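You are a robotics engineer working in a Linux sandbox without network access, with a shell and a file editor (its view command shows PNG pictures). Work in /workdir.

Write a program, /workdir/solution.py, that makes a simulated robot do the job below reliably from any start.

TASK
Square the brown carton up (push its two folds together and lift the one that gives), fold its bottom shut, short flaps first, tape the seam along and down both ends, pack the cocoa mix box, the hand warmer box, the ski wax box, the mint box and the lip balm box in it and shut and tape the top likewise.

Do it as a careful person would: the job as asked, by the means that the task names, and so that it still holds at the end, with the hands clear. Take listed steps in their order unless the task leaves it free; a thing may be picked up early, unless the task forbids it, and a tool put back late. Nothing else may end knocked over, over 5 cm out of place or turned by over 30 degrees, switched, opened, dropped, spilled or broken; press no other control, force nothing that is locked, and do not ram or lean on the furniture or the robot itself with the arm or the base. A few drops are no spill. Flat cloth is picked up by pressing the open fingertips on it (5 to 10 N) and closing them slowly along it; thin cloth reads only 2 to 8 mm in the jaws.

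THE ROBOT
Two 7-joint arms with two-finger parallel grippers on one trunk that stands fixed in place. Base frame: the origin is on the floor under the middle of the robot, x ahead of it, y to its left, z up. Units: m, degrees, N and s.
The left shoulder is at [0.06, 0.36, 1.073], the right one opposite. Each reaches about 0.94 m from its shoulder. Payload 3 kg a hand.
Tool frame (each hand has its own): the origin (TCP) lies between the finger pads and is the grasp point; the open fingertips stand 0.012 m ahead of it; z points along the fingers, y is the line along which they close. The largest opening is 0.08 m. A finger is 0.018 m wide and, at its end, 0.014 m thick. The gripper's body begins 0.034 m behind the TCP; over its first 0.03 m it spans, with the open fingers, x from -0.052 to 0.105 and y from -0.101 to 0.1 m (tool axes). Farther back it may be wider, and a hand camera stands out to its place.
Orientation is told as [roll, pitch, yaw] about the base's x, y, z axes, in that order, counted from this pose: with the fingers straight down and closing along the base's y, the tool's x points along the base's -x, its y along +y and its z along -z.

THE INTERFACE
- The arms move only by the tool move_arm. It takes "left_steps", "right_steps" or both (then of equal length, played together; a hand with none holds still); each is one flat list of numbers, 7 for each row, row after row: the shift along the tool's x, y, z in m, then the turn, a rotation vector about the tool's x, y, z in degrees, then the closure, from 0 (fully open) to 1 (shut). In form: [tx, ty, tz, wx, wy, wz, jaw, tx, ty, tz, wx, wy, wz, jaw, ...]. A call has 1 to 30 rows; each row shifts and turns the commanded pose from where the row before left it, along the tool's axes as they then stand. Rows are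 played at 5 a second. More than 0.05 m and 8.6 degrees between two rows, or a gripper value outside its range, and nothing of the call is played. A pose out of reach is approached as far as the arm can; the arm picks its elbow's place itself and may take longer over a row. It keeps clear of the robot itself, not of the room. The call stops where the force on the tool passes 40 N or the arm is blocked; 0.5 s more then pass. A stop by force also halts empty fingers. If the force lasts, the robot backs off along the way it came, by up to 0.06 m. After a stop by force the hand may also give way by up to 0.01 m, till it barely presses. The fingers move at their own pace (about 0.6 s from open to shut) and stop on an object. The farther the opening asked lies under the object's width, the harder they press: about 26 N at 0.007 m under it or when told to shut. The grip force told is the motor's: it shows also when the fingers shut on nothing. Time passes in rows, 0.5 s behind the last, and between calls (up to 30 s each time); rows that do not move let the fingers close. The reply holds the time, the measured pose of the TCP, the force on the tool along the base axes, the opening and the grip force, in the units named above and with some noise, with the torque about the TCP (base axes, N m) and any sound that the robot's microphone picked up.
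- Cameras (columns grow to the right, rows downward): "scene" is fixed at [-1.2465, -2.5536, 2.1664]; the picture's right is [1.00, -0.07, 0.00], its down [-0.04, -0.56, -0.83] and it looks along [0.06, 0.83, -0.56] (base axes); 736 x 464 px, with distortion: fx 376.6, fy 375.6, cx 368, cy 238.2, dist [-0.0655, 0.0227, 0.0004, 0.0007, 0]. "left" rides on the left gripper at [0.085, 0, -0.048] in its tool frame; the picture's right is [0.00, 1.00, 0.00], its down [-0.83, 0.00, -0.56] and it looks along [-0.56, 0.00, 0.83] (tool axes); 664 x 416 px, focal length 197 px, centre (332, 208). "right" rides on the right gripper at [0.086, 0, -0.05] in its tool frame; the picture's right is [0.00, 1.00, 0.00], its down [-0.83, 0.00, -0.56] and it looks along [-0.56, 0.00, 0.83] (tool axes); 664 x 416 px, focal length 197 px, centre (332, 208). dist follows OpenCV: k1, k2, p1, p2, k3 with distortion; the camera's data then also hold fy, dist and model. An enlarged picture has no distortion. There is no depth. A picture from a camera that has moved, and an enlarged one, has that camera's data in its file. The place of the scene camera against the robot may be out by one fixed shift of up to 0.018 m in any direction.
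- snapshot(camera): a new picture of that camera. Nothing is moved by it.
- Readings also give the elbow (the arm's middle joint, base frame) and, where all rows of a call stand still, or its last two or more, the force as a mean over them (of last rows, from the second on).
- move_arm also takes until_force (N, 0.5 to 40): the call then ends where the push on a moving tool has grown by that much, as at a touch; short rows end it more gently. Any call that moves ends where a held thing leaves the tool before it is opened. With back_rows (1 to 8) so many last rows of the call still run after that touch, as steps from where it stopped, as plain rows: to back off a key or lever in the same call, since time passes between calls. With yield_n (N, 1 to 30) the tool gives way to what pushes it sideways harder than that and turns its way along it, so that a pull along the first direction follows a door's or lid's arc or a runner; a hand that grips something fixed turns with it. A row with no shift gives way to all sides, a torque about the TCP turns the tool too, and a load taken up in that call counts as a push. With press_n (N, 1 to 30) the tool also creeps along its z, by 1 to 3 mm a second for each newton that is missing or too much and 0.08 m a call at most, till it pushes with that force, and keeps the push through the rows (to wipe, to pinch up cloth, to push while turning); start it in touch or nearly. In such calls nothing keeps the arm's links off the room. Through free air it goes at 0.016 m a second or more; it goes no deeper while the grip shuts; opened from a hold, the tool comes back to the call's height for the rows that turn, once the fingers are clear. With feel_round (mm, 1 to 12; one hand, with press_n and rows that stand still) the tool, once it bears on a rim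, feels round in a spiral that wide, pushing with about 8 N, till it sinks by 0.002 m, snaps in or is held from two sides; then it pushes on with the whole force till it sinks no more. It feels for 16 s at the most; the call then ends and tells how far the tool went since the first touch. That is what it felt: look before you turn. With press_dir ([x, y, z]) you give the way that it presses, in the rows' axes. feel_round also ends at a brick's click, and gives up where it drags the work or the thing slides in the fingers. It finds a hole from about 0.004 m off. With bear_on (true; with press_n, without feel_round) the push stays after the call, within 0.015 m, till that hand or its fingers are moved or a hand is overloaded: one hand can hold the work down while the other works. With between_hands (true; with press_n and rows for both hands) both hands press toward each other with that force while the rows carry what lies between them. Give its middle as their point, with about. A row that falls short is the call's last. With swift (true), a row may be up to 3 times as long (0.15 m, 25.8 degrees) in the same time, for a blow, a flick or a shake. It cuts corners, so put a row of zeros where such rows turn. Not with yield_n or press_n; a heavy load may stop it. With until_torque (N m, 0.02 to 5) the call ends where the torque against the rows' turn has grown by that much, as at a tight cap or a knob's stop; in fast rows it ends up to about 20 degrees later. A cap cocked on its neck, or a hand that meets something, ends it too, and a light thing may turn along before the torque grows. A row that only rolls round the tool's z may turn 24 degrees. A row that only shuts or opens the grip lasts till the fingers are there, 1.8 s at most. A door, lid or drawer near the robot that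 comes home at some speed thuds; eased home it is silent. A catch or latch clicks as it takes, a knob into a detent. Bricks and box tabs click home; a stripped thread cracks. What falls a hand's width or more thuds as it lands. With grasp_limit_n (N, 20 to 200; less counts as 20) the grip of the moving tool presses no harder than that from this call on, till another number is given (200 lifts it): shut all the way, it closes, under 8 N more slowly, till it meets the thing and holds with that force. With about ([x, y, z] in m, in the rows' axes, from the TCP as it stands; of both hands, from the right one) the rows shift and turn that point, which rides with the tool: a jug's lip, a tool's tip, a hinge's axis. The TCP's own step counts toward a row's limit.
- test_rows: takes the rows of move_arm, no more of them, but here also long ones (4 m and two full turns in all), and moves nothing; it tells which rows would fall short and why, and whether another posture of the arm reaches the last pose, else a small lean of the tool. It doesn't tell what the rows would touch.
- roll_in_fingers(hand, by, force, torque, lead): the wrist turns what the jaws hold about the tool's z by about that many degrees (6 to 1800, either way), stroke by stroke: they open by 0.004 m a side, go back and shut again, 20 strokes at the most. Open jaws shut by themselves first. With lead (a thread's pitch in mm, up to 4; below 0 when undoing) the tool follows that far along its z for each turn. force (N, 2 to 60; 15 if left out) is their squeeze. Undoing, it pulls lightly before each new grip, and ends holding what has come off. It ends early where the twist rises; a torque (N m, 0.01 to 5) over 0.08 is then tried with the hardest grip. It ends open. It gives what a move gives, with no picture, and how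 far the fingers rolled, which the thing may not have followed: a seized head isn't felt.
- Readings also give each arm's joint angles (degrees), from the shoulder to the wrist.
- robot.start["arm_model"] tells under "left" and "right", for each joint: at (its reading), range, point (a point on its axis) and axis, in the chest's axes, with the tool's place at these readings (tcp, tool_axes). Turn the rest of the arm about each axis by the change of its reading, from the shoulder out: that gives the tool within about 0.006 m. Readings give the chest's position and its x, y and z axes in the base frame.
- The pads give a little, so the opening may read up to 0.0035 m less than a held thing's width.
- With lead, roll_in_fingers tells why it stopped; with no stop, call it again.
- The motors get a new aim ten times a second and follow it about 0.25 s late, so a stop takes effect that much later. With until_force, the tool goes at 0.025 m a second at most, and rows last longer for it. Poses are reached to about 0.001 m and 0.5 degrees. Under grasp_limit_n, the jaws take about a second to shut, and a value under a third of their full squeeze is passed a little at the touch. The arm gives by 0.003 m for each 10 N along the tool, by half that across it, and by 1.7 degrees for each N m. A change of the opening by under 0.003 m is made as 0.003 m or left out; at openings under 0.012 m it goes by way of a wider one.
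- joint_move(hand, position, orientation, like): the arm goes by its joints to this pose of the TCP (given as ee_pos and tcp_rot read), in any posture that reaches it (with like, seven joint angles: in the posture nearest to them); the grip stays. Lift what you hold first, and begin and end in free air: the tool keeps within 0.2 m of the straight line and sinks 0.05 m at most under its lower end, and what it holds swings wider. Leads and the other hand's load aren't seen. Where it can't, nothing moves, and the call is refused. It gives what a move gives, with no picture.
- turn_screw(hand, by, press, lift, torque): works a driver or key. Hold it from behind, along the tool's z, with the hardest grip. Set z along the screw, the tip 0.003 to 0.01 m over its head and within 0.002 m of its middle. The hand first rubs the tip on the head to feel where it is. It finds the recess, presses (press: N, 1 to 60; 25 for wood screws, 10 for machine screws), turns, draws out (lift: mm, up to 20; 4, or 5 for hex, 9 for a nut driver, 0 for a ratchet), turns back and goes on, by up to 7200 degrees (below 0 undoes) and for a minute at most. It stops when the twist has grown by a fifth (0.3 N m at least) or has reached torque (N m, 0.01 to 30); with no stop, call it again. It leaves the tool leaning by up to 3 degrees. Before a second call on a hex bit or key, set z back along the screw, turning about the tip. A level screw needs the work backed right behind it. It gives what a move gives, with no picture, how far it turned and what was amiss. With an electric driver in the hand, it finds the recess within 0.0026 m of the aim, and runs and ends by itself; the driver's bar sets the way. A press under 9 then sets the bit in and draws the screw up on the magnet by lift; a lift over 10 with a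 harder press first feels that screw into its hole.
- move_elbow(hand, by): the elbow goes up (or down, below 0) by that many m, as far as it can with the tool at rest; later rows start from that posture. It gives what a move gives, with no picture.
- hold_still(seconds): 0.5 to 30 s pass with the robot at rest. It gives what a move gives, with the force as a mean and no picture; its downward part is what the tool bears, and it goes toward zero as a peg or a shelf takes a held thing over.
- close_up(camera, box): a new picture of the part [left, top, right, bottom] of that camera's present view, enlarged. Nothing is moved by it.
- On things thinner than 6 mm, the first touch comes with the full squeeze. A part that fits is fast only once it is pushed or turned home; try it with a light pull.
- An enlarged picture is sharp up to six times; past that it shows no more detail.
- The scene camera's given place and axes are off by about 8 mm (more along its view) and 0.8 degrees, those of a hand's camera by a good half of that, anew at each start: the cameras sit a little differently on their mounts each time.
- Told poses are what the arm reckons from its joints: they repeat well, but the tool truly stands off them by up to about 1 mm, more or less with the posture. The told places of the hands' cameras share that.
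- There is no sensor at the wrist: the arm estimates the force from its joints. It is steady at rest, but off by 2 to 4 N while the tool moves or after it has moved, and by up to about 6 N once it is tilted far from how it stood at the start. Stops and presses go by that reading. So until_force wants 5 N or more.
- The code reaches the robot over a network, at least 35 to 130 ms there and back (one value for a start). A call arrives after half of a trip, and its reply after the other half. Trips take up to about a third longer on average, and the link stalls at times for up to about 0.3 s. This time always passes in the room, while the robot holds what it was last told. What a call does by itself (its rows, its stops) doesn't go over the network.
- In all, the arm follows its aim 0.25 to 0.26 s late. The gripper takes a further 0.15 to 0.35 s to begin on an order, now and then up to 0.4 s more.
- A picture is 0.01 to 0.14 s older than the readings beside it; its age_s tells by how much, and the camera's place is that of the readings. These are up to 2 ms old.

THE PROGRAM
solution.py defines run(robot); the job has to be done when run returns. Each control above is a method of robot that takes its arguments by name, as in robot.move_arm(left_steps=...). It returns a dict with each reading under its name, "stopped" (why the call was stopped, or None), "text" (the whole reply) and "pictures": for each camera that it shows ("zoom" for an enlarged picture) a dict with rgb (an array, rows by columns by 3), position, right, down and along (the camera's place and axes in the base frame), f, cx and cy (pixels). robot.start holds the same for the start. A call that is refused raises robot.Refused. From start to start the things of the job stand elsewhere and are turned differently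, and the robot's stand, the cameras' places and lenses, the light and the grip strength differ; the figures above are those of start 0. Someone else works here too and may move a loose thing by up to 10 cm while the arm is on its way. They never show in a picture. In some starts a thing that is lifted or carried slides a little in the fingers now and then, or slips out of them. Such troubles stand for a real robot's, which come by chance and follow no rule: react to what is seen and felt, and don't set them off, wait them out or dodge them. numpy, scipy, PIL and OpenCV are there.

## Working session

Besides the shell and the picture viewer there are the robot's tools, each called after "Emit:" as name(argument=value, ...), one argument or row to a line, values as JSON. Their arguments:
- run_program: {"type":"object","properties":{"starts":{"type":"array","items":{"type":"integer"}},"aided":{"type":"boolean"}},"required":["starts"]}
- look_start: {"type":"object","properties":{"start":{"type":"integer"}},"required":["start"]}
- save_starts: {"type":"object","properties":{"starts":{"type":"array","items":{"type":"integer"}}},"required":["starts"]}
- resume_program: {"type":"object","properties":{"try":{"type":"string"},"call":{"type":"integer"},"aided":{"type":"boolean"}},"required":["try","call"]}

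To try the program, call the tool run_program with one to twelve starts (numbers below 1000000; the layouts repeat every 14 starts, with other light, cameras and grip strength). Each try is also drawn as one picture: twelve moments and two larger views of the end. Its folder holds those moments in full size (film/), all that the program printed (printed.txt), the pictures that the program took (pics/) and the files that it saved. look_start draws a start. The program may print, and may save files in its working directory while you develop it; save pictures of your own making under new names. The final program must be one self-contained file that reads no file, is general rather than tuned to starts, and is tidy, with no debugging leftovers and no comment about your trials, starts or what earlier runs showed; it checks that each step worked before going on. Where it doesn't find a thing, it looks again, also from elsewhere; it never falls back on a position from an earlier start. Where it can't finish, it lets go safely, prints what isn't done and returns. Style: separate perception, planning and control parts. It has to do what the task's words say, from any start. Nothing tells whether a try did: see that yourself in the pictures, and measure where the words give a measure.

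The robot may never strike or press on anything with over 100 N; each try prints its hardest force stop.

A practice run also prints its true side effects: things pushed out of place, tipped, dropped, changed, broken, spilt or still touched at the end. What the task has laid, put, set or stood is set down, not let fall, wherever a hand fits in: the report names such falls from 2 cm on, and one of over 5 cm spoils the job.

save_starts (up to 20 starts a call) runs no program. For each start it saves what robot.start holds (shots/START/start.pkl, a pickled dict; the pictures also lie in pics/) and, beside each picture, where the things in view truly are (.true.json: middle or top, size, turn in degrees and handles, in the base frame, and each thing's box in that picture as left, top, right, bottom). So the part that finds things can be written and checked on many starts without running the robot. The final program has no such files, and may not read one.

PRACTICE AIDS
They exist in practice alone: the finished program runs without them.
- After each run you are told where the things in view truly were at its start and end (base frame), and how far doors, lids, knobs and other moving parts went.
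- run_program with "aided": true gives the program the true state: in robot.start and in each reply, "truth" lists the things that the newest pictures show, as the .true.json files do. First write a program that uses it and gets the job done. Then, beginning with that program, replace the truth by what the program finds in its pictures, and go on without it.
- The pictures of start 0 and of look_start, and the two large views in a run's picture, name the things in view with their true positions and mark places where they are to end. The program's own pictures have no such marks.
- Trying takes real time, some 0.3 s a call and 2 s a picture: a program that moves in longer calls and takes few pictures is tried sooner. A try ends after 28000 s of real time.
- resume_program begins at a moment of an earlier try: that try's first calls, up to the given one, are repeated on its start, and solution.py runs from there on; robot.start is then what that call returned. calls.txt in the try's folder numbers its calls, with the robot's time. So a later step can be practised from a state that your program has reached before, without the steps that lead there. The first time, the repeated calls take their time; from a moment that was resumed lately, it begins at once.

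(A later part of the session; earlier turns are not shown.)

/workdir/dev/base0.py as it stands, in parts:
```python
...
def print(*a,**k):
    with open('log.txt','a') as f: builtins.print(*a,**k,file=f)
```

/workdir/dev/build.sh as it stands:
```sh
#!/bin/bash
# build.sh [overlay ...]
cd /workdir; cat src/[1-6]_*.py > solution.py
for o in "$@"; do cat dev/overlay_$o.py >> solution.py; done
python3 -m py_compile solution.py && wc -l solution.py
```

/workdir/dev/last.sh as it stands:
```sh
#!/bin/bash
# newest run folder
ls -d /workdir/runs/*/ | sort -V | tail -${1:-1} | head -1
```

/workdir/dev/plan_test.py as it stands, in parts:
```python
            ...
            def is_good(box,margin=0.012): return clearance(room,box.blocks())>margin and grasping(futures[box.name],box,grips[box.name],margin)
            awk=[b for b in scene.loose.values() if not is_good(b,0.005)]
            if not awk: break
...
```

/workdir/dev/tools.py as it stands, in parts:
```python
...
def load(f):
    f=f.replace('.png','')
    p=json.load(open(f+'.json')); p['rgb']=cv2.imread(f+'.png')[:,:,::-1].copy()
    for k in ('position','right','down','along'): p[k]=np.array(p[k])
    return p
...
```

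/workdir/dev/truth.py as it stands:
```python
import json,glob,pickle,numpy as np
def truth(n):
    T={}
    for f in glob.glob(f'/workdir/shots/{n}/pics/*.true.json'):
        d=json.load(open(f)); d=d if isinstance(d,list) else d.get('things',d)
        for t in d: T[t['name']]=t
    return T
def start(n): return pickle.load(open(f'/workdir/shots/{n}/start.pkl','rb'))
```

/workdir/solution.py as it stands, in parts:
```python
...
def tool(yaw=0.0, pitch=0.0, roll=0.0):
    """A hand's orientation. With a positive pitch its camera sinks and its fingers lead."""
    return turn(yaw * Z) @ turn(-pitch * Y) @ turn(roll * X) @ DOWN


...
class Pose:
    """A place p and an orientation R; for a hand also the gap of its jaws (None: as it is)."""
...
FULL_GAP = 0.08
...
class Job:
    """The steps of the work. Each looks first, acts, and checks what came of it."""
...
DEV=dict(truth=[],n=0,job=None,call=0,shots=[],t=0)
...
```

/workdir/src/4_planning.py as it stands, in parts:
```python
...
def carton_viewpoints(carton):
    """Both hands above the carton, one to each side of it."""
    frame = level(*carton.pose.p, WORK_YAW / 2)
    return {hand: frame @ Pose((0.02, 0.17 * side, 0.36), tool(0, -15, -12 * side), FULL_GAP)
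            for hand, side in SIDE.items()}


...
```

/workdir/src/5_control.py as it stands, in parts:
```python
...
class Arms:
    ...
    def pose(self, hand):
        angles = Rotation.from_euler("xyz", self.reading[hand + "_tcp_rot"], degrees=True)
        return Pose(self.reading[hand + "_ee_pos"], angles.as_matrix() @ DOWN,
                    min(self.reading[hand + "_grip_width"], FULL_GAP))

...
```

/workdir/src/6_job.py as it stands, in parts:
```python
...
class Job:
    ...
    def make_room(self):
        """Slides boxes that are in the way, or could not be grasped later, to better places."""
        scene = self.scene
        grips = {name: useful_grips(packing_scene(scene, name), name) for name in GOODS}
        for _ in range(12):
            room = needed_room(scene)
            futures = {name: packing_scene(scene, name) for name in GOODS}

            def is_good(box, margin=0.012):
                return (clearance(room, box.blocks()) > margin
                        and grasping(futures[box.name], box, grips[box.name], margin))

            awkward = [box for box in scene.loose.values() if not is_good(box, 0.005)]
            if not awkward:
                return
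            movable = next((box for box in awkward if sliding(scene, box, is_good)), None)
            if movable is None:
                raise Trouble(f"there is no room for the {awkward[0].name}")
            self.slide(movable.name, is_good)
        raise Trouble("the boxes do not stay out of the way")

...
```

View /workdir/v/lay.png

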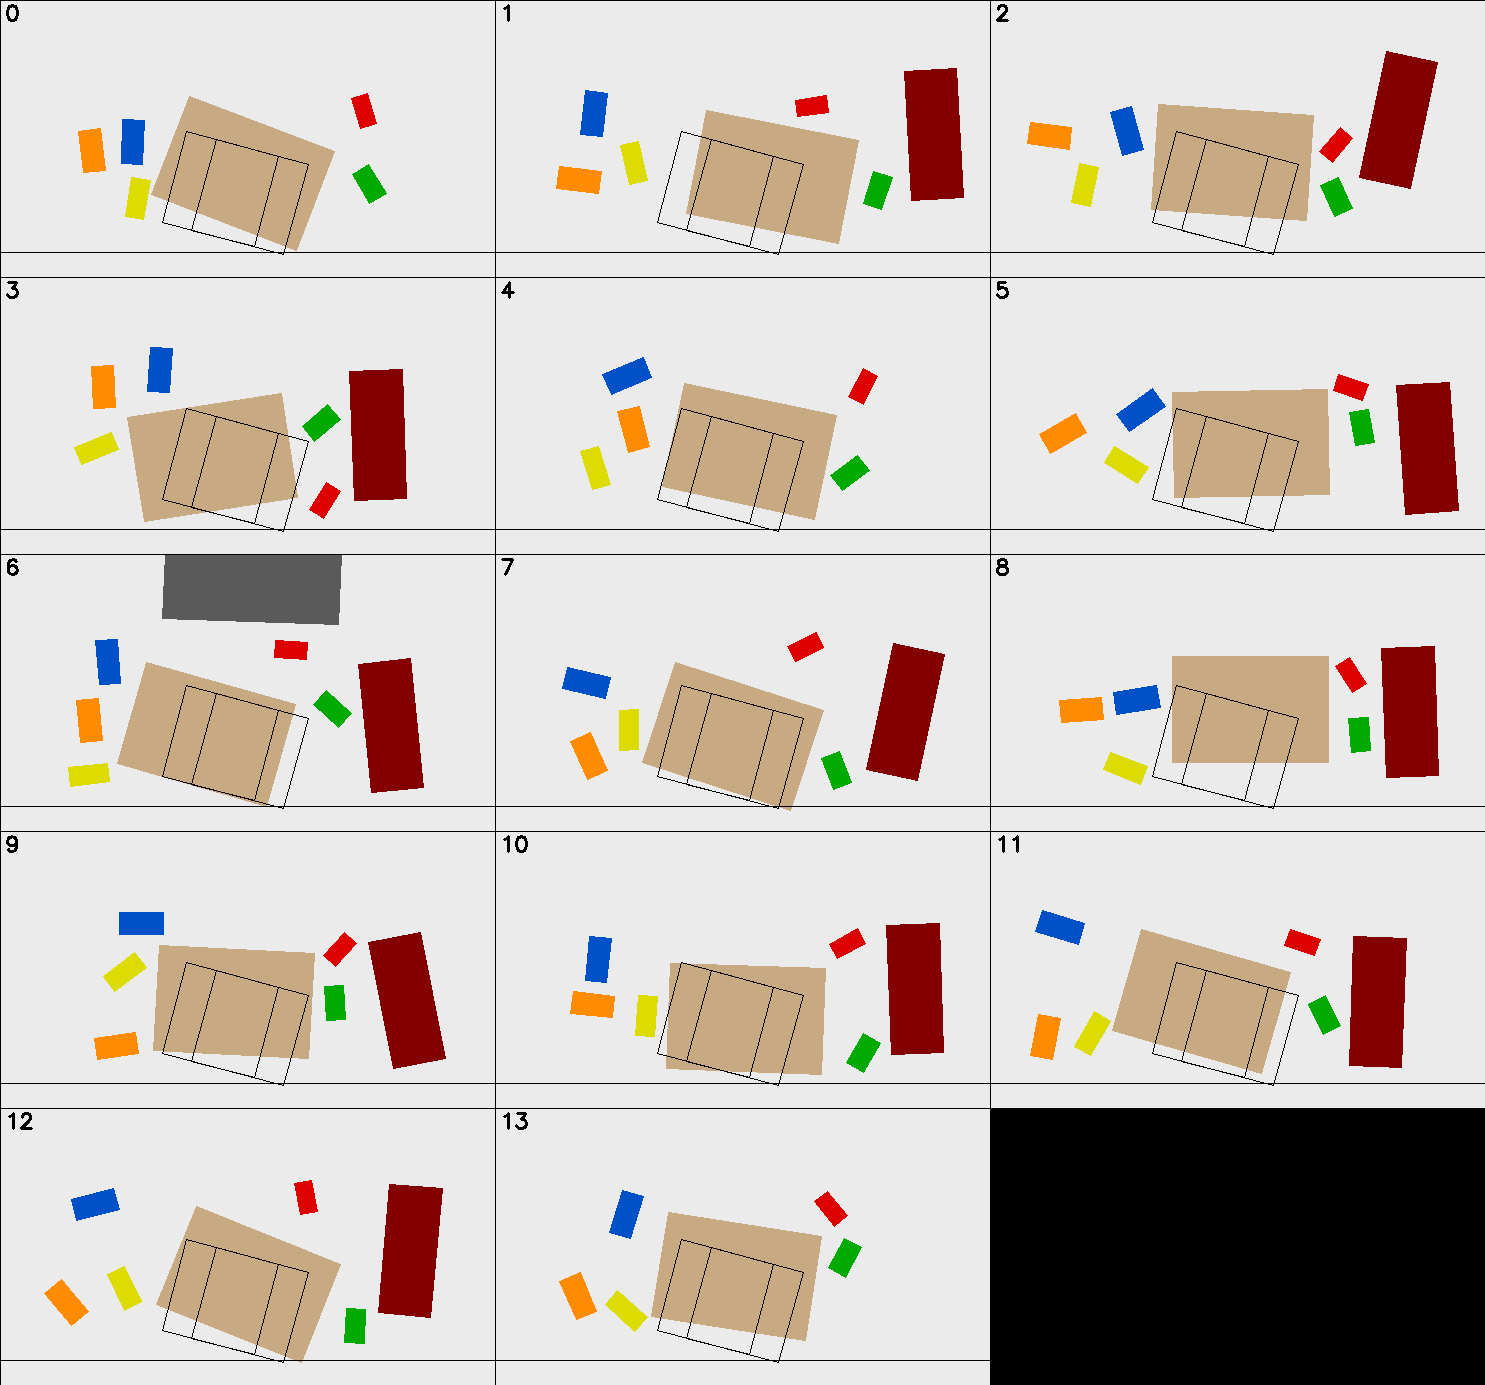

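```bash
cd /workdir; python3 - <<'E'
import re
p='src/6_job.py'; s=open(p).read()
s=s.replace("""            awkward = [box for box in scene.loose.values() if not is_good(box, 0.005)]
""","""            awkward = sorted((box for box in scene.loose.values() if not is_good(box, 0.005)),
                             key=lambda box: -box.pose.p[0])
""")
open(p,'w').write(s)
p='dev/plan_test.py'; s=open(p).read()
s=s.replace("awk=[b for b in scene.loose.values() if not is_good(b,0.005)]","awk=sorted([b for b in scene.loose.values() if not is_good(b,0.005)],key=lambda b:-b.pose.p[0])")
open(p,'w').write(s)
E
dev/build.sh log truth; python3 dev/plan_test.py | tail -14
```

```text
1358 solution.py
0 0.4s lip(grasp) [0,20] 0 gap32 tilt15 | cocoa(grasp) [40,0] 0 gap57 tilt0 | ski(grasp) [0,0] 30 gap47 tilt0
1 0.3s lip(grasp) [0,0] 60 gap32 tilt30 | ski(grasp) [0,0] 30 gap47 tilt0
2 0.3s cocoa(grasp) [20,20] 0 gap57 tilt0 | lip(room) [20,-20] 0 gap27 tilt0 | mint(room) [-20,0] 0 gap32 tilt0
3 1.1s mint(grasp) [80,0] 0 gap0 tilt30 | lip(grasp) [20,0] -30 gap27 tilt0
4 0.3s cocoa(grasp) [-40,40] 0 gap57 tilt30 | mint(room) [0,-40] 0 gap32 tilt0
5 0.6s lip(grasp) [0,0] -30 gap32 tilt15 | cocoa(grasp) [0,0] -30 gap57 tilt0 | mint(grasp) [-40,0] -30 gap32 tilt0
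6 2.2s lip(grasp) [-20,0] -60 gap32 tilt30 | mint(grasp) [40,40] 60 gap32 tilt0
7 0.3s lip(grasp) [-60,0] 0 gap27 tilt30 | mint(room) [0,-20] 0 gap32 tilt0
8 0.4s lip(grasp) [-20,-20] 30 gap27 tilt0
9 0.6s cocoa(grasp) [-40,120] -30 gap57 tilt30 | ski(grasp) [0,0] 30 gap47 tilt0 | mint(room) [-40,-40] 0 gap32 tilt0
10 0.3s ski(grasp) [40,20] 30 gap47 tilt0
11 0.9s cocoa(grasp) [-40,0] 0 gap57 tilt15 | lip(grasp) [0,0] -30 gap32 tilt15 | mint(grasp) [-60,0] 0 gap32 tilt0
12 0.2s cocoa(grasp) [-60,0] 0 gap56 tilt15
13 0.0s 
```

Emit:
run_program(
  starts=[5],
  aided=true,
)

```text
start 5: the program ran to its end; ended at 129 s after 61 calls; force stops 0; side effects: none; picture: runs/044_start5/film.png
truly, at the start (base frame, m): brown carton middle [0.722, -0.046, 0.742], turned -89.0 degrees; cocoa mix box middle [0.803, 0.141, 0.758], turned 126.0 degrees; brown carton inside top [0.678, -0.047, 0.818], turned -89.0 degrees; hand warmer box middle [0.748, 0.326, 0.758], turned 120.0 degrees; ski wax box middle [0.673, 0.176, 0.754], turned -122.0 degrees; mint box middle [0.762, -0.386, 0.752], turned -169.0 degrees; lip balm box middle [0.857, -0.359, 0.751], turned 71.0 degrees; brown carton back bottom flap middle [0.637, -0.198, 0.751], turned to 0.0 degrees (shut 90.0, open 0.0); brown carton back wall middle [0.725, -0.196, 0.751], turned to 178.0 degrees (shut 90.0, open 0.0); brown carton back top flap middle [0.814, -0.194, 0.751], turned to 0.0 degrees (shut 90.0, open 0.0); brown carton front bottom flap middle [0.634, -0.048, 0.742], turned to 0.0 degrees (shut 90.0, open 0.0); brown carton left bottom flap middle [0.637, -0.013, 0.748], turned to 0.0 degrees (shut 90.0, open 0.0); brown carton left wall middle [0.722, -0.011, 0.748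], turned to 2.0 degrees (shut 90.0, open 0.0); brown carton left top flap middle [0.807, -0.01, 0.748], turned to 0.0 degrees (shut 90.0, open 0.0); brown carton front top flap middle [0.811, -0.045, 0.742], turned to 0.0 degrees (shut 90.0, open 0.0); red tape gun middle [0.712, -0.542, 0.769], turned 4.0 degrees
truly, at the end (base frame, m): brown carton middle [0.723, -0.058, 0.849], turned -89.0 degrees; cocoa mix box middle [0.803, 0.161, 0.758], turned 98.0 degrees; hand warmer box middle [0.748, 0.326, 0.758], turned 120.0 degrees; ski wax box middle [0.673, 0.176, 0.754], turned -122.0 degrees; mint box middle [0.724, -0.386, 0.752], turned 163.0 degrees; lip balm box middle [0.855, -0.358, 0.751], turned 42.0 degrees; brown carton left wall middle [0.724, -0.106, 0.958], turned to 74.5 degrees (shut 90.0, open 0.0); brown carton left top flap middle [0.809, -0.104, 0.958], turned to 0.0 degrees (shut 90.0, open 0.0); brown carton left bottom flap middle [0.639, -0.108, 0.958], turned to 0.0 degrees (shut 90.0, open 0.0); brown carton back wall middle [0.726, -0.212, 0.85], turned to 105.5 degrees (shut 90.0, open 0.0); brown carton front top flap middle [0.812, -0.056, 0.849], turned to 0.0 degrees (shut 90.0, open 0.0); brown carton back bottom flap middle [0.637, -0.214, 0.85], turned to 0.0 degrees (shut 90.0, open 0.0); brown carton back top flap middle [0.815, -0.21, 0.85], turned to 0.0 degrees (shut 90.0, open 0.0); brown carton front bottom flap middle [0.634, -0.06, 0.849], turned to 0.0 degrees (shut 90.0, open 0.0); red tape gun middle [0.712, -0.542, 0.769], turned 4.0 degrees; brown carton right bottom flap middle [0.64, -0.166, 0.742], turned to 0.0 degrees (shut 90.0, open 0.0)
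truly, parts that move: brown carton back bottom flap turns from 90 (shut) to 0 (open) degrees: 0 at the start, 0 to 0 on the way, 0 at the end; brown carton back wall turns from 90 (shut) to 0 (open) degrees: 178 at the start, 45 to 178 on the way, 105.5 at the end; brown carton back top flap turns from 90 (shut) to 0 (open) degrees: 0 at the start, 0 to 0 on the way, 0 at the end; brown carton front bottom flap turns from 90 (shut) to 0 (open) degrees: 0 at the start, 0 to 0 on the way, 0 at the end; brown carton left bottom flap turns from 90 (shut) to 0 (open) degrees: 0 at the start, 0 to 0 on the way, 0 at the end; brown carton left wall turns from 90 (shut) to 0 (open) degrees: 2 at the start, 2 to 135 on the way, 74.5 at the end; brown carton left top flap turns from 90 (shut) to 0 (open) degrees: 0 at the start, 0 to 0 on the way, 0 at the end; brown carton front top flap turns from 90 (shut) to 0 (open) degrees: 0 at the start, 0 to 0 on the way, 0 at the end
Could not square the carton up: the left arm cannot reach a pose.
Not done: square the carton up; stand the carton bottom up; spread the long bottom flaps; fold the short bottom flaps; fold the long bottom flaps; tape the bottom; tip the carton on its end; stand the carton upright; spread the long top flaps; pack the cocoa mix box; pack the hand warmer box; pack the ski wax box; pack the mint box; pack the lip balm box; fold the short top flaps; fold the long top flaps; tape the top.
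```

```bash
cd /workdir; cat $(dev/last.sh)log.txt | cut -c1-250; grep -n "def square" -A50 dev/steps.py | head -120
```

```text
== find the things (call 0, t 0)
  1 t2.3 survey l[600,180,1073]F[-2,1,1]w80 r[600,-300,1073]F[1,0,-1]w80 l wall2 [722,-46,742]-89/0
   leaflet []
   see things: table 0.7400 flat[724,-121,740] yaw1.1 skew88.0 [0,0,0,0,0,0,0,0]; tape gun[857,-583,769] yaw4.0 tilt0; cocoa mix box[803,141,758] yaw126.0 tilt0; hand warmer box[748,326,758] yaw120.0 tilt0; ski wax box[673,176,754] yaw-122.0 tilt0; m
  4 t5.4 survey>travel l[721,40,1000]F[-2,0,1]w80 r[726,-281,1000]F[0,-1,-1]w80 l wall2 [722,-46,742]-89/0
  7 t8.7 survey>travel l[721,39,1000]F[0,0,1]w80 r[727,-281,1000]F[1,-2,-1]w80 l wall2
  10 t12.0 survey>travel l[721,39,1000]F[-2,-1,1]w80 r[727,-281,1000]F[-1,-1,0]w80 l wall2 [722,-46,742]-89/0
  13 t17.2 feel_table>travel l[580,359,802]F[-2,0,2]w0  [722,-46,742]-89/0
  14 t18.7 survey>feel_table l[581,359,767]F[-1,-1,2]w0  [722,-46,742]-89/0
  15 t20.7 survey>feel_table l[581,360,752]F[-1,-1,2]w0  [722,-46,742]-89/0 stopped in row 7 (left hand): the force on the tool changed by as much as was asked; the commanded pose now lies on the row's line, as far along as th
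  16 t21.8 survey>feel_table l[579,361,802]F[-2,0,0]w0  [722,-46,742]-89/0
   leaflet [([1.041, -0.146, 0.873], [0.42, 0.193, 0.265], -88.0)]
   see things: table 0.7396 flat[724,-121,740] yaw1.1 skew88.0 [0,0,0,0,0,0,0,0]; tape gun[857,-583,769] yaw4.0 tilt0; cocoa mix box[803,141,758] yaw126.0 tilt0; hand warmer box[748,326,758] yaw120.0 tilt0; ski wax box[673,176,754] yaw-122.0 tilt0; m
== make room for the carton (call 16, t 21.8)
  17 t29.0 park>travel l[560,280,1079]F[0,-1,1]w80  [722,-46,742]-89/0
  18 t33.5 approach>travel r[863,-357,846]F[1,-2,-1]w32  [722,-46,742]-89/0
   see box: lip balm box[857,-359,751] yaw71.0 tilt0 
  20 t34.4 slide>approach r[863,-358,846]F[1,-2,-1]w32  [722,-46,742]-89/0
  21 t36.1 make_room>slide r[862,-358,785]F[0,0,-1]w32  [722,-46,742]-89/0
  22 t37.4 make_room>slide r[863,-358,776]F[-3,1,7]w32  [722,-46,742]-89/0
  23 t41.0 make_room>slide r[862,-361,855]F[1,0,-2]w32  [722,-46,742]-89/0
   see box: lip balm box[857,-359,751] yaw58.0 tilt0 
  25 t42.3 park>travel l[560,280,1080]F[-2,-1,0]w80 l wall2 [722,-46,742]-89/0
  26 t43.9 approach>travel r[863,-359,846]F[0,0,-1]w32 l wall2 [722,-46,742]-89/0
   see box: lip balm box[857,-359,751] yaw58.0 tilt0 
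  28 t44.8 slide>approach r[863,-359,846]F[0,0,-1]w32  [722,-46,742]-89/0
  29 t46.4 make_room>slide r[862,-359,786]F[1,0,0]w32  [722,-46,742]-89/0
  30 t47.7 make_room>slide r[863,-359,776]F[-1,-1,6]w32  [722,-46,742]-89/0
  31 t51.4 make_room>slide r[861,-362,856]F[0,0,-1]w32  [722,-46,742]-89/0
   see box: lip balm box[855,-358,751] yaw42.0 tilt0 
  33 t55.0 park>travel r[560,-400,1080]F[0,-2,0]w80  [722,-46,742]-89/0
  34 t60.4 approach>travel l[803,142,857]F[-4,-2,3]w57 l wall2 [722,-46,742]-89/0
   see box: cocoa mix box[803,141,758] yaw126.0 tilt0 
  36 t61.3 slide>approach l[803,142,857]F[-4,-2,3]w57 l wall2 [722,-46,742]-89/0
  37 t62.9 make_room>slide l[803,142,797]F[-2,0,1]w57 l wall2 [722,-46,742]-89/0
  38 t64.2 make_room>slide l[804,141,788]F[-5,1,12]w57 l wall2 [722,-46,742]-89/0
  39 t67.8 make_room>slide l[803,162,866]F[-2,-1,0]w57 l wall2 [722,-46,742]-89/0
   see box: cocoa mix box[803,161,758] yaw98.0 tilt0 
  41 t74.2 park>travel l[560,281,1079]F[-2,-2,1]w80  [722,-46,742]-89/0
  42 t77.9 approach>travel r[762,-386,846]F[0,-2,-1]w32 l wall2 [722,-46,742]-89/0
   see box: mint box[762,-386,752] yaw-169.0 tilt0 
  44 t79.1 slide>approach r[762,-386,846]F[1,-2,-1]w32 l wall2 [722,-46,742]-89/0
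  45 t80.6 make_room>slide r[763,-386,787]F[0,1,-1]w32 l wall2 [722,-46,742]-89/0
  46 t82.0 make_room>slide r[763,-386,776]F[-4,0,10]w32 l wall2 [722,-46,742]-89/0
  47 t85.5 make_room>slide r[722,-386,856]F[1,-1,-1]w32 l wall2 [722,-46,742]-89/0
   see box: mint box[724,-386,752] yaw163.0 tilt0 
== square the carton up (call 48, t 85.5)
  49 t89.2 approach>travel l[722,76,834]F[-3,0,2]w40 r[729,-325,834]F[0,-1,-1]w40 l wall2 [722,-46,742]-89/0
   see there: True 
  52 t90.1 approach_carton>approach l[722,76,835]F[-2,0,2]w40 r[729,-325,835]F[0,-1,-1]w40 l wall2 [722,-46,742]-89/0
  53 t92.2 square l[722,77,755]F[-2,0,1]w40 r[729,-325,755]F[0,-2,-2]w40 l wall2 [722,-46,742]-89/0
  54 t93.9 square r[728,-310,756]F[2,-1,1]w40 l wall2 [724,-38,742]-89/0 stopped in row 2 (right hand): the force on the tool changed by as much as was asked; the commanded pose now lies on the row's line, as far along as t
  55 t100.5 square l[723,72,825]F[-1,2,-2]w40 r[727,-233,883]F[0,-6,4]w40 l wall80 [724,-44,779]-89/20
  56 t103.8 square l[724,13,909]F[-2,4,0]w40 r[727,-173,901]F[2,-6,0]w40 l wall135 [725,-76,824]-89/48
  57 t114.3 square>wait  l wall135 [725,-76,824]-89/48
  58 t120.9 square l[723,-6,963]F[-2,1,2]w40 r[727,-244,798]F[1,-2,-1]w40 l wall92 [723,-51,846]-89/70
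  59 t123.5 square l[724,-21,968]F[-2,0,0]w40 r[728,-265,776]F[3,0,-2]w40 l wall75 [723,-58,849]-89/75
  60 t126.6 square l[723,58,968]F[-2,-1,1]w40 r[728,-320,896]F[3,-2,-1]w40 l wall74 [723,-58,849]-89/75
  61 t129.0 see_carton>travel l[746,23,1040]F[0,-1,1]w80 r[724,-336,1021]F[0,0,-2]w80 l wall74 [723,-58,849]-89/75 left hand out of reach, approached as far as the arm can: row 9 (row 9: the arm is stretched; short by 0.011 m and 6.0 degrees)
TROUBLE square the carton up the left arm cannot reach a pose
END call 61 t 129.0 real 137 cpu 8
4:def square(b,hold=60):
5-    C,u,v=flat_frame(b)
6-    def RL(t): return frame(-Z*cs(t)-u*sn(t),v)
7-    def RR(t): return frame(-Z*cs(t)+u*sn(t),v)
8-    pl=C+0.122*u+0.014*Z; pr=C-0.277*u+0.015*Z
9-    b.go(left=(pl+0.08*Z,RL(0),0.5),right=(pr+0.08*Z,RR(20),0.5))
10-    b.go(left=(pl,),right=(pr,),step=0.015); rp(b,'down')
11-    b.go(right=(pr+0.03*u,),until_force=8); rp(b,'pushed')
12-    l0,Rl=b.cmd['left']; r0,Rr=b.pose('right')
13-    H=C+u*((l0-C)@u-0.009-0.225)+0.003*Z
14-    def folds(th,be): return H+0.222*(u*cs(be)+Z*sn(be)), H+0.151*(-u*cs(th-be)+Z*sn(th-be))
15-    fl,fr=folds(2,0); ol=Rl.T@(l0-fl); orr=Rr.T@(r0-fr)
16-    def hands(th,be,tl,tr,gap=0,sh=0):
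17-        fl,fr=folds(th,be); d=unit(fl-fr)
18-        return (fl+gap*d+RL(tl)@ol+sh*u,RL(tl)),(fr+(0.003-gap)*d+RR(tr)@orr+sh*u,RR(tr))
19-    st=[np.array([2,0,0,20,0.,0])]
20-    def to(*a,n=4):
21-        a=np.array((a+(0,))[:6],float); w=[hands(*(st[0]+(a-st[0])*k/n)) for k in range(1,n+1)]; st[0]=a
22-        b.go(left=[x[0] for x in w],right=[x[1] for x in w],step=0.012); rp(b,str(a.tolist()))
23-    to(2,0,0,20,-0.005,n=2); to(15,0,0,20,-0.006);to(30,0,0,20,-0.006); to(50,0,0,15,-0.004)
24-    to(70,14,15,20,0); to(90,25,28,22,0); to(120,40,35,25,0); to(133,48,42,32,0)
25-    b.take(b.r.hold_still(seconds=hold))
26-    to(133,48,42,32,0,0.06)
27-    to(120,52,32,36,0,0.06); to(105,58,14,42,0,0.06); to(92,66,0,48,0,0.06); to(84,74,0,54,0,0.06)
28-    l,r=b.cmd['left'][0],b.cmd['right'][0]
29-    for k in range(1,4):
30-        b.go(right=(r-0.005*k*u,),step=0.002); rp(b,f'out {k}')
31-    b.go(left=(l+0.04*u,),right=(r-0.04*u+0.02*Z,),step=0.01); rp(b,'free')
32-    b.go(left=(l+0.08*u,),right=(r-0.07*u+0.12*Z,)); rp(b,'free')
33-    return u,v
34-def lying(b):
35-    t=T(b,'brown carton inside'); a=rad(t['yaw']); u=-np.array([np.cos(a),np.sin(a),0]); v=np.cross(u,Z)
36-    C=np.array(t['top'])+0.0445*v; C[2]=0.74
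37-    return C,u,v
38-def sq_poses(G,n,half,roll,al=20):
39-    """hands on both sides of G along n (n points to the left hand); roll 0: camera up"""
40-    out={}
41-    for h,s in (('left',1),('right',-1)):
42-        up=rot(n,roll)@Z; inn=-s*n
43-        z=inn*cs(al)-up*sn(al); x=up*cs(al)+inn*sn(al); R=np.column_stack([x,np.cross(z,x),z])
44-        out[h]=(G-inn*(half+0.012*cs(al)+0.009*sn(al)),R)
45-    return out
46-def defl(b): return {h:(b.pose(h)[0]-b.cmd[h][0]).round(4).tolist() for h in ('left','right')}
47-def grip_poses(G,B,half,roll,al=20):
48-    """B: columns (away, to the left hand, up) of the gripped walls"""
49-    n=B[:,1]; out={}
50-    for h,s in (('left',1),('right',-1)):
51-        up=rot(n,roll)@B[:,2]; inn=-s*n
52-        z=inn*cs(al)-up*sn(al); x=up*cs(al)+inn*sn(al); R=np.column_stack([x,np.cross(z,x),z])
53-        out[h]=(G-inn*(half+0.012*cs(al)+0.009*sn(al)),R)
54-    return out
```

```bash
cd /workdir; python3 - <<'E'
p='src/4_planning.py'; s=open(p).read()
s=s.replace("Pose((0.02, 0.17 * side, 0.36), tool(0, -15, -12 * side), FULL_GAP)","Pose((-0.07, 0.17 * side, 0.35), tool(0, -4, -12 * side), FULL_GAP)")
open(p,'w').write(s)
E
cat > dev/resume.py <<'E'
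# resume.py RUN_NUMBER CALL : appends an overlay that restores the job's state as it was at that call
import sys,glob,pickle,base64
d=glob.glob(f'/workdir/runs/{int(sys.argv[1]):03d}_*/')[0]; D=pickle.load(open(d+'dev.pkl','rb'))
if len(sys.argv)<3: print({k:v[0] for k,v in D['states'].items()}); sys.exit()
c=int(sys.argv[2]); blob=base64.b64encode(pickle.dumps(D['states'][c])).decode()
open('/workdir/solution.py','a').write(f'''

import base64
def unplain(x):
    if isinstance(x,tuple) and x and isinstance(x[0],str):
        k=x[0]
        if k=='Pose': return Pose(*x[1:])
        if k in('Box','Gun','Carton','Scene'): return globals()[k](*[unplain(v) for v in x[1:]])
    if isinstance(x,dict): return {{k:unplain(v) for k,v in x.items()}}
    if isinstance(x,list): return [unplain(v) for v in x]
    return x
_all_steps=Job.steps
def _resumed(s):
    what,scene,home,mounts=pickle.loads(base64.b64decode("{blob}"))
    s.scene,s.gun_home=unplain(scene),unplain(home); DEV['call']={c}
    if mounts is not None: s.eyes.mounts=unplain(mounts)
    steps=_all_steps(s); return steps[[w for w,_ in steps].index(what):]
Job.steps=_resumed
''')
print(d,c,D['states'][c][0])
E
dev/build.sh log truth; python3 dev/resume.py 44; tail -5 runs/044_start5/calls.txt; ls runs/044_start5 runs/044_start5/pics | head -60
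```

```text
1358 solution.py
{0: 'find the things', 16: 'make room for the carton', 48: 'square the carton up'}
57 114.3 s hold_still
58 120.9 s move_arm
59 123.5 s move_arm
60 126.6 s move_arm
61 129.0 s move_arm
runs/044_start5:
calls.txt
dev.pkl
film
film.png
log.txt
pics
printed.txt
s002.png
s003.png
s005.png
s006.png
s008.png
s009.png
s011.png
s012.png
s019.png
s024.png
s027.png
s032.png
s035.png
s040.png
s043.png
s048.png
s050.png
s051.png
solution.py

runs/044_start5/pics:
000_left.json
000_left.png
000_right.json
000_right.png
000_scene.json
000_scene.png
002_left.json
002_left.png
003_right.json
003_right.png
006_left.json
006_left.png
007_right.json
007_right.png
009_left.json
009_left.png
010_right.json
010_right.png
013_left.json
013_left.png
014_right.json
014_right.png
023_right.json
023_right.png
030_right.json
030_right.png
033_right.json
033_right.png
040_right.json
040_right.png
044_left.json
```

```bash
cd /workdir; python3 dev/resume.py 44 48
```

```text
/workdir/runs/044_start5/ 48 square the carton up
```

Emit:
resume_program(
  try="044_start5",
  call=48,
  aided=true,
)

```text
start 5: the program ran to its end; ended at 342 s after 98 calls; force stops 0; side effects: parcel gun is still touched; picture: runs/045_start5/film.png
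truly, at the start (base frame, m): brown carton middle [0.722, -0.046, 0.742], turned -89.0 degrees; cocoa mix box middle [0.803, 0.141, 0.758], turned 126.0 degrees; brown carton inside top [0.678, -0.047, 0.818], turned -89.0 degrees; hand warmer box middle [0.748, 0.326, 0.758], turned 120.0 degrees; ski wax box middle [0.673, 0.176, 0.754], turned -122.0 degrees; mint box middle [0.762, -0.386, 0.752], turned -169.0 degrees; lip balm box middle [0.857, -0.359, 0.751], turned 71.0 degrees; brown carton back bottom flap middle [0.637, -0.198, 0.751], turned to 0.0 degrees (shut 90.0, open 0.0); brown carton back wall middle [0.725, -0.196, 0.751], turned to 178.0 degrees (shut 90.0, open 0.0); brown carton back top flap middle [0.814, -0.194, 0.751], turned to 0.0 degrees (shut 90.0, open 0.0); brown carton front bottom flap middle [0.634, -0.048, 0.742], turned to 0.0 degrees (shut 90.0, open 0.0); brown carton left bottom flap middle [0.637, -0.013, 0.748], turned to 0.0 degrees (shut 90.0, open 0.0); brown carton left wall middle [0.722, -0.011, 0.748], turned to 2.0 degrees (shut 90.0, open 0.0); brown carton left top flap middle [0.807, -0.01, 0.748], turned to 0.0 degrees (shut 90.0, open 0.0); brown carton front top flap middle [0.811, -0.045, 0.742], turned to 0.0 degrees (shut 90.0, open 0.0); red tape gun middle [0.712, -0.542, 0.769], turned 4.0 degrees
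truly, at the end (base frame, m): brown carton middle [0.696, 0.001, 0.866], turned 163.0 degrees; cocoa mix box middle [0.803, 0.161, 0.758], turned 98.0 degrees; brown carton inside top [0.674, -0.072, 0.911], turned 163.0 degrees; ski wax box middle [0.673, 0.153, 0.754], turned -123.0 degrees; mint box middle [0.724, -0.386, 0.752], turned 163.0 degrees; lip balm box middle [0.855, -0.358, 0.751], turned 42.0 degrees; brown carton front bottom flap middle [0.685, -0.035, 0.919], turned to 87.3 degrees (shut 90.0, open 0.0); red tape gun middle [0.504, -0.018, 1.015], turned -17.0 degrees; brown carton right bottom flap middle [0.601, -0.052, 0.914], turned to 89.6 degrees (shut 90.0, open 0.0); brown carton back bottom flap middle [0.659, -0.108, 0.919], turned to 87.0 degrees (shut 90.0, open 0.0); brown carton right wall middle [0.565, -0.04, 0.866], turned to 88.3 degrees (shut 90.0, open 0.0); brown carton back wall middle [0.648, -0.145, 0.866], turned to 91.7 degrees (shut 90.0, open 0.0); brown carton right top flap middle [0.565, -0.04, 0.782], turned to 0.1 degrees (shut 90.0, open 0.0); brown carton back top flap middle [0.648, -0.144, 0.778], turned to 1.4 degrees (shut 90.0, open 0.0); leaflet middle [1.041, -0.146, 0.873], turned -88.0 degrees
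truly, parts that move: brown carton back bottom flap turns from 90 (shut) to 0 (open) degrees: 0 at the start, -127.9 to 90.3 on the way, 87 at the end; brown carton back wall turns from 90 (shut) to 0 (open) degrees: 178 at the start, 45 to 178 on the way, 91.7 at the end; brown carton back top flap turns from 90 (shut) to 0 (open) degrees: 0 at the start, -2 to 3 on the way, 1.4 at the end; brown carton front bottom flap turns from 90 (shut) to 0 (open) degrees: 0 at the start, -120.5 to 90.4 on the way, 87.3 at the end; brown carton left bottom flap turns from 90 (shut) to 0 (open) degrees: 0 at the start, 0 to 104.3 on the way, 89.6 at the end; brown carton left wall turns from 90 (shut) to 0 (open) degrees: 2 at the start, 2 to 135 on the way, 88.3 at the end; brown carton left top flap turns from 90 (shut) to 0 (open) degrees: 0 at the start, 0 to 0 on the way, 0 at the end; brown carton front top flap turns from 90 (shut) to 0 (open) degrees: 0 at the start, -0.3 to 0.8 on the way, 0.8 at the end
Could not tape the bottom: the tape has not been cut.
Not done: tape the bottom; tip the carton on its end; stand the carton upright; spread the long top flaps; pack the cocoa mix box; pack the hand warmer box; pack the ski wax box; pack the mint box; pack the lip balm box; fold the short top flaps; fold the long top flaps; tape the top.
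```

```bash
cd /workdir; cat $(dev/last.sh)log.txt | cut -c1-250 | tail -n +14
```

```text
   see carton: lying[726,-132,740] yaw1.1 skew-16.8 [-1,1,0,0,1,1,0,0]  MOVED 0.041 0
== stand the carton bottom up (call 63, t 130.3)
  64 t134.5 approach>travel l[723,25,890]F[-4,0,0]w60 r[729,-256,975]F[2,-2,-1]w60 l wall73 [724,-55,848]-89/73
   see there: True 
  67 t135.4 approach_carton>approach l[723,26,890]F[-4,0,0]w60 r[729,-257,975]F[2,-2,-1]w60 l wall73 [724,-55,848]-89/73
  68 t137.0 turn_over l[726,-12,875]F[-5,2,-2]w60 r[728,-218,934]F[2,-2,-1]w60 l wall73 [724,-55,848]-89/73 the left wrist leant on something, up to 17 N
  69 t138.2 turn_over l[724,-28,876]F[-4,2,0]w60 r[728,-204,929]F[2,-2,1]w60 l wall73 [724,-55,848]-89/73 the left wrist leant on something, up to 18 N
  70 t139.7 turn_over l[726,-32,878]F[-5,9,-2]w60 r[729,-200,927]F[3,-9,1]w60 l wall72 [726,-56,850]-89/73 the left wrist leant on something, up to 8 N
  71 t143.1 turn_over l[728,-74,910]F[-5,12,1]w60 r[730,-254,914]F[0,-15,10]w58 l wall81 [728,-89,876]-91/89 the left wrist leant on something, up to 5 N
  72 t148.8 turn_over l[739,14,929]F[2,9,-1]w60 r[692,-160,930]F[-3,-13,-1]w60 l wall79 [702,8,929]165/90
  73 t151.0 turn_over l[739,14,867]F[2,11,1]w60 r[693,-160,867]F[-2,-12,-2]w60 l wall79 [703,8,867]166/90
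  74 t153.1 turn_over l[743,35,868]F[-2,-2,0]w60 r[685,-182,868]F[2,-1,0]w60 l wall80 [700,8,866]165/90
  75 t154.4 turn_over l[756,83,917]F[-3,0,0]w60 r[673,-231,918]F[1,-2,-1]w60 l wall80 [700,8,866]165/90
  76 t159.1 see_carton>travel l[613,118,1090]F[-2,-1,1]w80 r[569,-220,1090]F[1,-1,-1]w80 l wall80 [700,8,866]165/90
   see carton: standing[668,-62,740] yaw-14.6 skew-10.2 [0,1,0,0,0,1,0,0]  MOVED 0.008 0
== spread the long bottom flaps (call 78, t 159.1)
  79 t161.0 approach>travel l[697,49,1038]F[-4,0,0]w80 r[639,-172,1037]F[2,-2,-1]w80 l wall80 [700,8,866]165/90
   see there: True 
  82 t162.0 approach_carton>approach l[696,48,1038]F[-4,0,1]w80 r[639,-172,1038]F[2,-2,-1]w80 l wall80 [700,8,866]165/90
  83 t168.5 spread l[711,98,926]F[-3,3,10]w79 r[626,-223,925]F[-3,-5,8]w79 bB-99 fB-95 l wall92 [694,6,866]158/90
  84 t169.7 spread l[709,94,911]F[-1,4,8]w79 r[628,-219,911]F[-1,-4,7]w79 bB-126 fB-118 l wall92 [694,6,866]158/90
  85 t180.2 spread>wait  bB-128 fB-120 l wall92 [694,6,866]158/90
  86 t182.0 spread l[708,92,1028]F[-2,0,0]w80 r[627,-216,1026]F[0,0,-1]w80 bB-77 fB-72 l wall87 [695,5,866]162/90
  87 t183.9 see_carton>travel l[621,115,1090]F[-2,0,0]w80 r[576,-222,1090]F[1,-1,0]w80 bB-77 fB-72 l wall87 [695,5,866]162/90
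   see carton: standing[667,-66,740] yaw-18.5 skew-2.6 [-71,-76,0,0,1,1,0,0] 
== fold the short bottom flaps (call 89, t 183.9)
  90 t186.7 approach>travel l[535,-22,1049]F[-2,0,-1]w20 r[795,-109,1048]F[1,0,-1]w20 bB-77 fB-72 l wall87 [695,5,866]162/90
   see there: True 
  93 t187.7 approach_carton>approach l[534,-22,1049]F[-2,0,0]w20 r[795,-109,1049]F[0,0,0]w20 bB-77 fB-72 l wall87 [695,5,866]162/90
  94 t189.4 fold_short l[534,-22,979]F[-1,0,1]w20 r[795,-109,979]F[0,-1,-1]w20 bB-77 fB-72 l wall87 [695,5,866]162/90
  95 t194.6 fold_short l[591,-40,924]F[-2,0,7]w19 r[738,-89,921]F[-3,1,6]w20 bB-77 fB-72 l wall88 lB103 rB101 [691,6,866]163/90
  96 t207.1 fold_short>wait  bB-77 fB-72 l wall88 lB104 rB102 [691,5,866]163/90
  97 t208.7 fold_short l[591,-41,1021]F[-2,-1,0]w20 r[739,-90,1018]F[1,-1,-1]w20 bB-77 fB-72 l wall88 lB62 rB60 [691,5,866]163/90
  98 t211.2 see_carton>travel l[619,112,1090]F[-1,-2,2]w80 r[576,-226,1089]F[1,-1,0]w80 bB-77 fB-72 l wall88 lB62 rB60 [691,5,866]163/90
   see carton: standing[666,-68,740] yaw-16.8 skew-1.9 [-71,-76,62,61,1,1,0,0] 
== fold the long bottom flaps (call 100, t 211.2)
  101 t213.6 park>travel l[561,280,1080]F[-1,-2,0]w80 bB-77 fB-72 l wall88 lB62 rB60 [691,5,866]163/90
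  102 t216.9 approach>travel r[661,-87,998]F[1,-2,-1]w80 bB-77 fB-72 l wall88 lB62 rB60 [691,5,866]163/90
   see there: True 
  104 t217.8 approach_carton>approach r[661,-87,998]F[1,-1,-1]w80 bB-77 fB-72 l wall88 lB62 rB60 [691,5,866]163/90
  105 t220.3 fold_long r[661,-87,925]F[0,-2,3]w80 bB-77 fB-72 l wall88 lB94 rB94 [689,6,866]163/90
  106 t222.9 fold_long>travel l[727,134,970]F[-2,1,0]w0 bB-77 fB-72 l wall88 lB94 rB94 [689,6,866]163/90
  107 t229.4 fold_long l[698,37,978]F[-1,2,-2]w0 bB-76 bT-2 fB-16 l wall88 lB96 rB96 [690,6,872]163/92
  108 t233.4 fold_long l[680,-26,935]F[-4,4,15]w0 bB-76 bT3 fB90 l wall88 lB94 rB94 [690,5,866]163/90
  109 t237.3 fold_long r[617,-230,1024]F[0,-1,0]w80 bB-76 fB90 l wall88 lB90 rB90 [690,4,866]163/90
  110 t241.3 fold_long>travel r[606,-268,960]F[3,-2,-1]w0 bB-76 fB90 l wall88 lB90 rB90 [690,4,866]163/90
  111 t247.8 fold_long r[633,-180,975]F[0,-3,-2]w0 bB-18 fB90 l wall88 lB90 rB90 [690,4,866]163/90
  112 t252.4 fold_long r[654,-109,935]F[0,-4,12]w0 bB90 fB90 l wall88 lB90 rB90 [690,4,866]163/90
  113 t262.9 fold_long>wait  bB90 fB90 l wall88 lB90 rB90 [690,4,866]163/90
  114 t264.4 fold_long l[691,12,990]F[-2,0,0]w0 r[643,-148,990]F[2,-2,-3]w0 bB38 bT1 fB41 l wall88 lB88 rB88 [689,4,866]163/90
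  115 t267.0 see_carton>travel l[620,111,1090]F[-1,0,0]w80 r[575,-227,1089]F[1,0,-2]w80 bB38 bT1 fB41 l wall88 lB88 rB88 [689,4,866]163/90
   see carton: standing[664,-69,740] yaw-17.2 skew-1.8 [41,38,87,87,1,3,0,0] 
== tape the bottom (call 117, t 267.0)
  118 t269.2 park>travel r[560,-401,1080]F[0,0,-1]w80 bB38 fB41 l wall88 lB88 rB88 [689,4,866]163/90
  119 t271.5 approach>travel l[592,-46,1033]F[-2,0,-1]w80 bB38 bT1 fB41 l wall88 lB88 rB88 [689,4,866]163/90
   see there: True 
  121 t272.4 approach_carton>approach l[592,-46,1033]F[-2,0,0]w80 bB38 bT1 fB41 l wall88 lB88 rB88 [689,4,866]163/90
  122 t277.1 tape l[592,-47,933]F[-2,0,16]w54 bB90 fB90 l wall88 lB90 rB90 [689,6,866]163/90
  123 t279.2 tape>travel r[572,-288,1090]F[2,-1,-1]w80 bB90 fB90 l wall88 lB90 rB90 [689,6,866]163/90
   see carton: standing[664,-67,740] yaw-17.3 skew-1.5 [89,89,90,90,1,2,0,0] 
  126 t282.8 approach>travel r[678,-563,837]F[-2,0,-1]w48 bB90 fB90 lB90 rB90 [689,6,866]163/90
   see gun: tape gun[857,-583,769] yaw4.0 tilt0 
  128 t283.6 take_gun>approach r[678,-563,837]F[-2,0,-1]w48 bB90 fB90 lB90 rB90 [689,6,866]163/90
  129 t285.4 tape>take_gun r[677,-564,773]F[0,-2,0]w48 bB90 fB90 lB90 rB90 [689,6,866]163/90
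  130 t290.5 tape>take_gun r[677,-564,757]F[0,-1,2]w48 bB86 fB87 lB90 rB90 [689,5,866]163/90 stopped in row 23 (right hand): the force on the tool changed by as much as was asked; the commanded pose now lies on the row's line, as far along as 
  131 t292.1 take_gun>grip r[677,-563,757]F[0,-1,2]w22 bB86 fB87 lB90 rB90 [689,5,866]163/90
  132 t293.5 tape>take_gun r[677,-563,816]F[1,0,-6]w22 bB86 bT1 fB87 lB90 rB90 [689,5,866]163/90
  133 t298.9 tape>travel r[793,-357,1194]F[0,-1,-5]w22 bB86 bT1 fB87 lB90 rB90 [689,5,866]163/90
  134 t301.3 tape>guide r[868,-118,1174]F[3,-2,-6]w22 bB86 bT1 fB87 lB90 rB90 [689,5,866]163/90
   see held: tape gun[803,-113,1002] yaw165.3 tilt90  moved[2,-1,2] [0,0,0]
  136 t304.1 tape>guide r[870,-118,1046]F[1,-2,-7]w22 bB86 bT1 fB87 lB90 rB90 [689,5,866]163/90
  137 t306.7 tape>guide r[844,-112,1046]F[6,-3,-6]w22 bB86 bT1 fB87 lB90 rB90 [689,5,867]163/90 heard: rip
  138 t313.4 tape>guide r[761,-84,1120]F[2,-2,-5]w22 bB86 bT1 fB87 lB90 rB90 [689,5,866]163/90 heard: rip, rip
  139 t317.9 tape>guide r[675,-56,1117]F[3,-1,3]w22 bB87 bT1 fB87 lB90 rB90 [689,5,866]163/90 heard: rip, rip
  140 t319.7 tape l[583,-42,983]F[-2,-1,-2]w56 bB87 fB87 l wall88 lB90 rB90 [689,5,866]163/90
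  141 t323.5 tape l[684,-5,960]F[-2,0,1]w0 bB87 fB87 l wall88 lB90 rB90 [689,5,866]163/90
  142 t325.0 tape l[684,-6,940]F[-1,1,1]w0 bB87 fB87 l wall88 lB90 rB90 [689,5,866]163/90
  143 t330.8 tape>guide r[486,1,1095]F[4,-1,0]w22 bB87 fB87 l wall88 lB90 rB90 [689,4,866]163/90 heard: rip, rip, rip, rip
  144 t337.3 tape>guide r[420,22,996]F[2,-2,-5]w22 bB87 fB87 l wall88 lB90 rB90 [693,2,866]163/90
  145 t338.1 tape>guide r[419,22,991]F[2,-1,-6]w22 bB87 fB87 l wall88 lB90 rB90 [693,2,866]163/90
  146 t341.7 tape>guide r[472,5,1035]F[1,-3,-7]w22 bB87 fB87 l wall88 lB90 rB90 [696,1,866]163/90
TROUBLE tape the bottom the tape has not been cut
END call 146 t 341.7 real 336 cpu 3
```

```bash
cd /workdir; ls runs | tail -3; ls runs/045_start5/film; grep -n "def tape" -A70 dev/steps.py
```

```text
043_start5
044_start5
045_start5
00_0s.png
01_17s.png
02_41s.png
03_60s.png
04_81s.png
05_114s.png
06_138s.png
07_169s.png
08_207s.png
09_248s.png
10_292s.png
11_342s.png
336:def tape(b,c,a):
337-    far=c+0.1135*a+0.053*Z; near=c-0.1135*a+0.053*Z; O=[far]; n=np.cross(Z,a)
338-    def to(s,h,phi,step=0.005): b.go(right=gunpose(O[0]+s*a+(h+0.003)*Z,a,phi),step=step,turn=6); gunrep(b,f'{s} {h} {phi}')
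339-    b.go(right=gunpose(far+0.035*a+0.1*Z-0.25*n,a,100)); to(0.035,0.08,100,0.03); to(0.035,-0.05,100,0.015); to(0.007,-0.05,100,0.003); to(0.007,0,100)
340-    to(0.006,0.008,97); to(0.0,0.014,92); to(-0.008,0.016,85); to(-0.015,0.014,80); to(-0.02,0.010,75); to(-0.03,0.008,75); to(-0.09,0.008,75)
341-    side_hold(b,c,a,deep=0.006); O[0]=near
342-    to(0.06,0.008,65,0.01); to(0.01,0.008,52,0.01)
343-    for s,h,phi in ((0,0.009,48),(-0.006,0.008,44),(-0.010,0.003,40),(-0.010,-0.004,36),(-0.007,-0.012,33),(-0.006,-0.02,30),(-0.006,-0.05,30),(-0.006,-0.05,46),(-0.006,-0.05,52)): to(s,h,phi)
344-    to(-0.05,-0.05,52,0.01); to(-0.05,0.08,52,0.03); b.go(right=(b.cmd['right'][0]-0.25*n+0.05*Z,),left=(b.cmd['left'][0]+0.08*Z,)); zoom(b,'scene',c,0.2)
```

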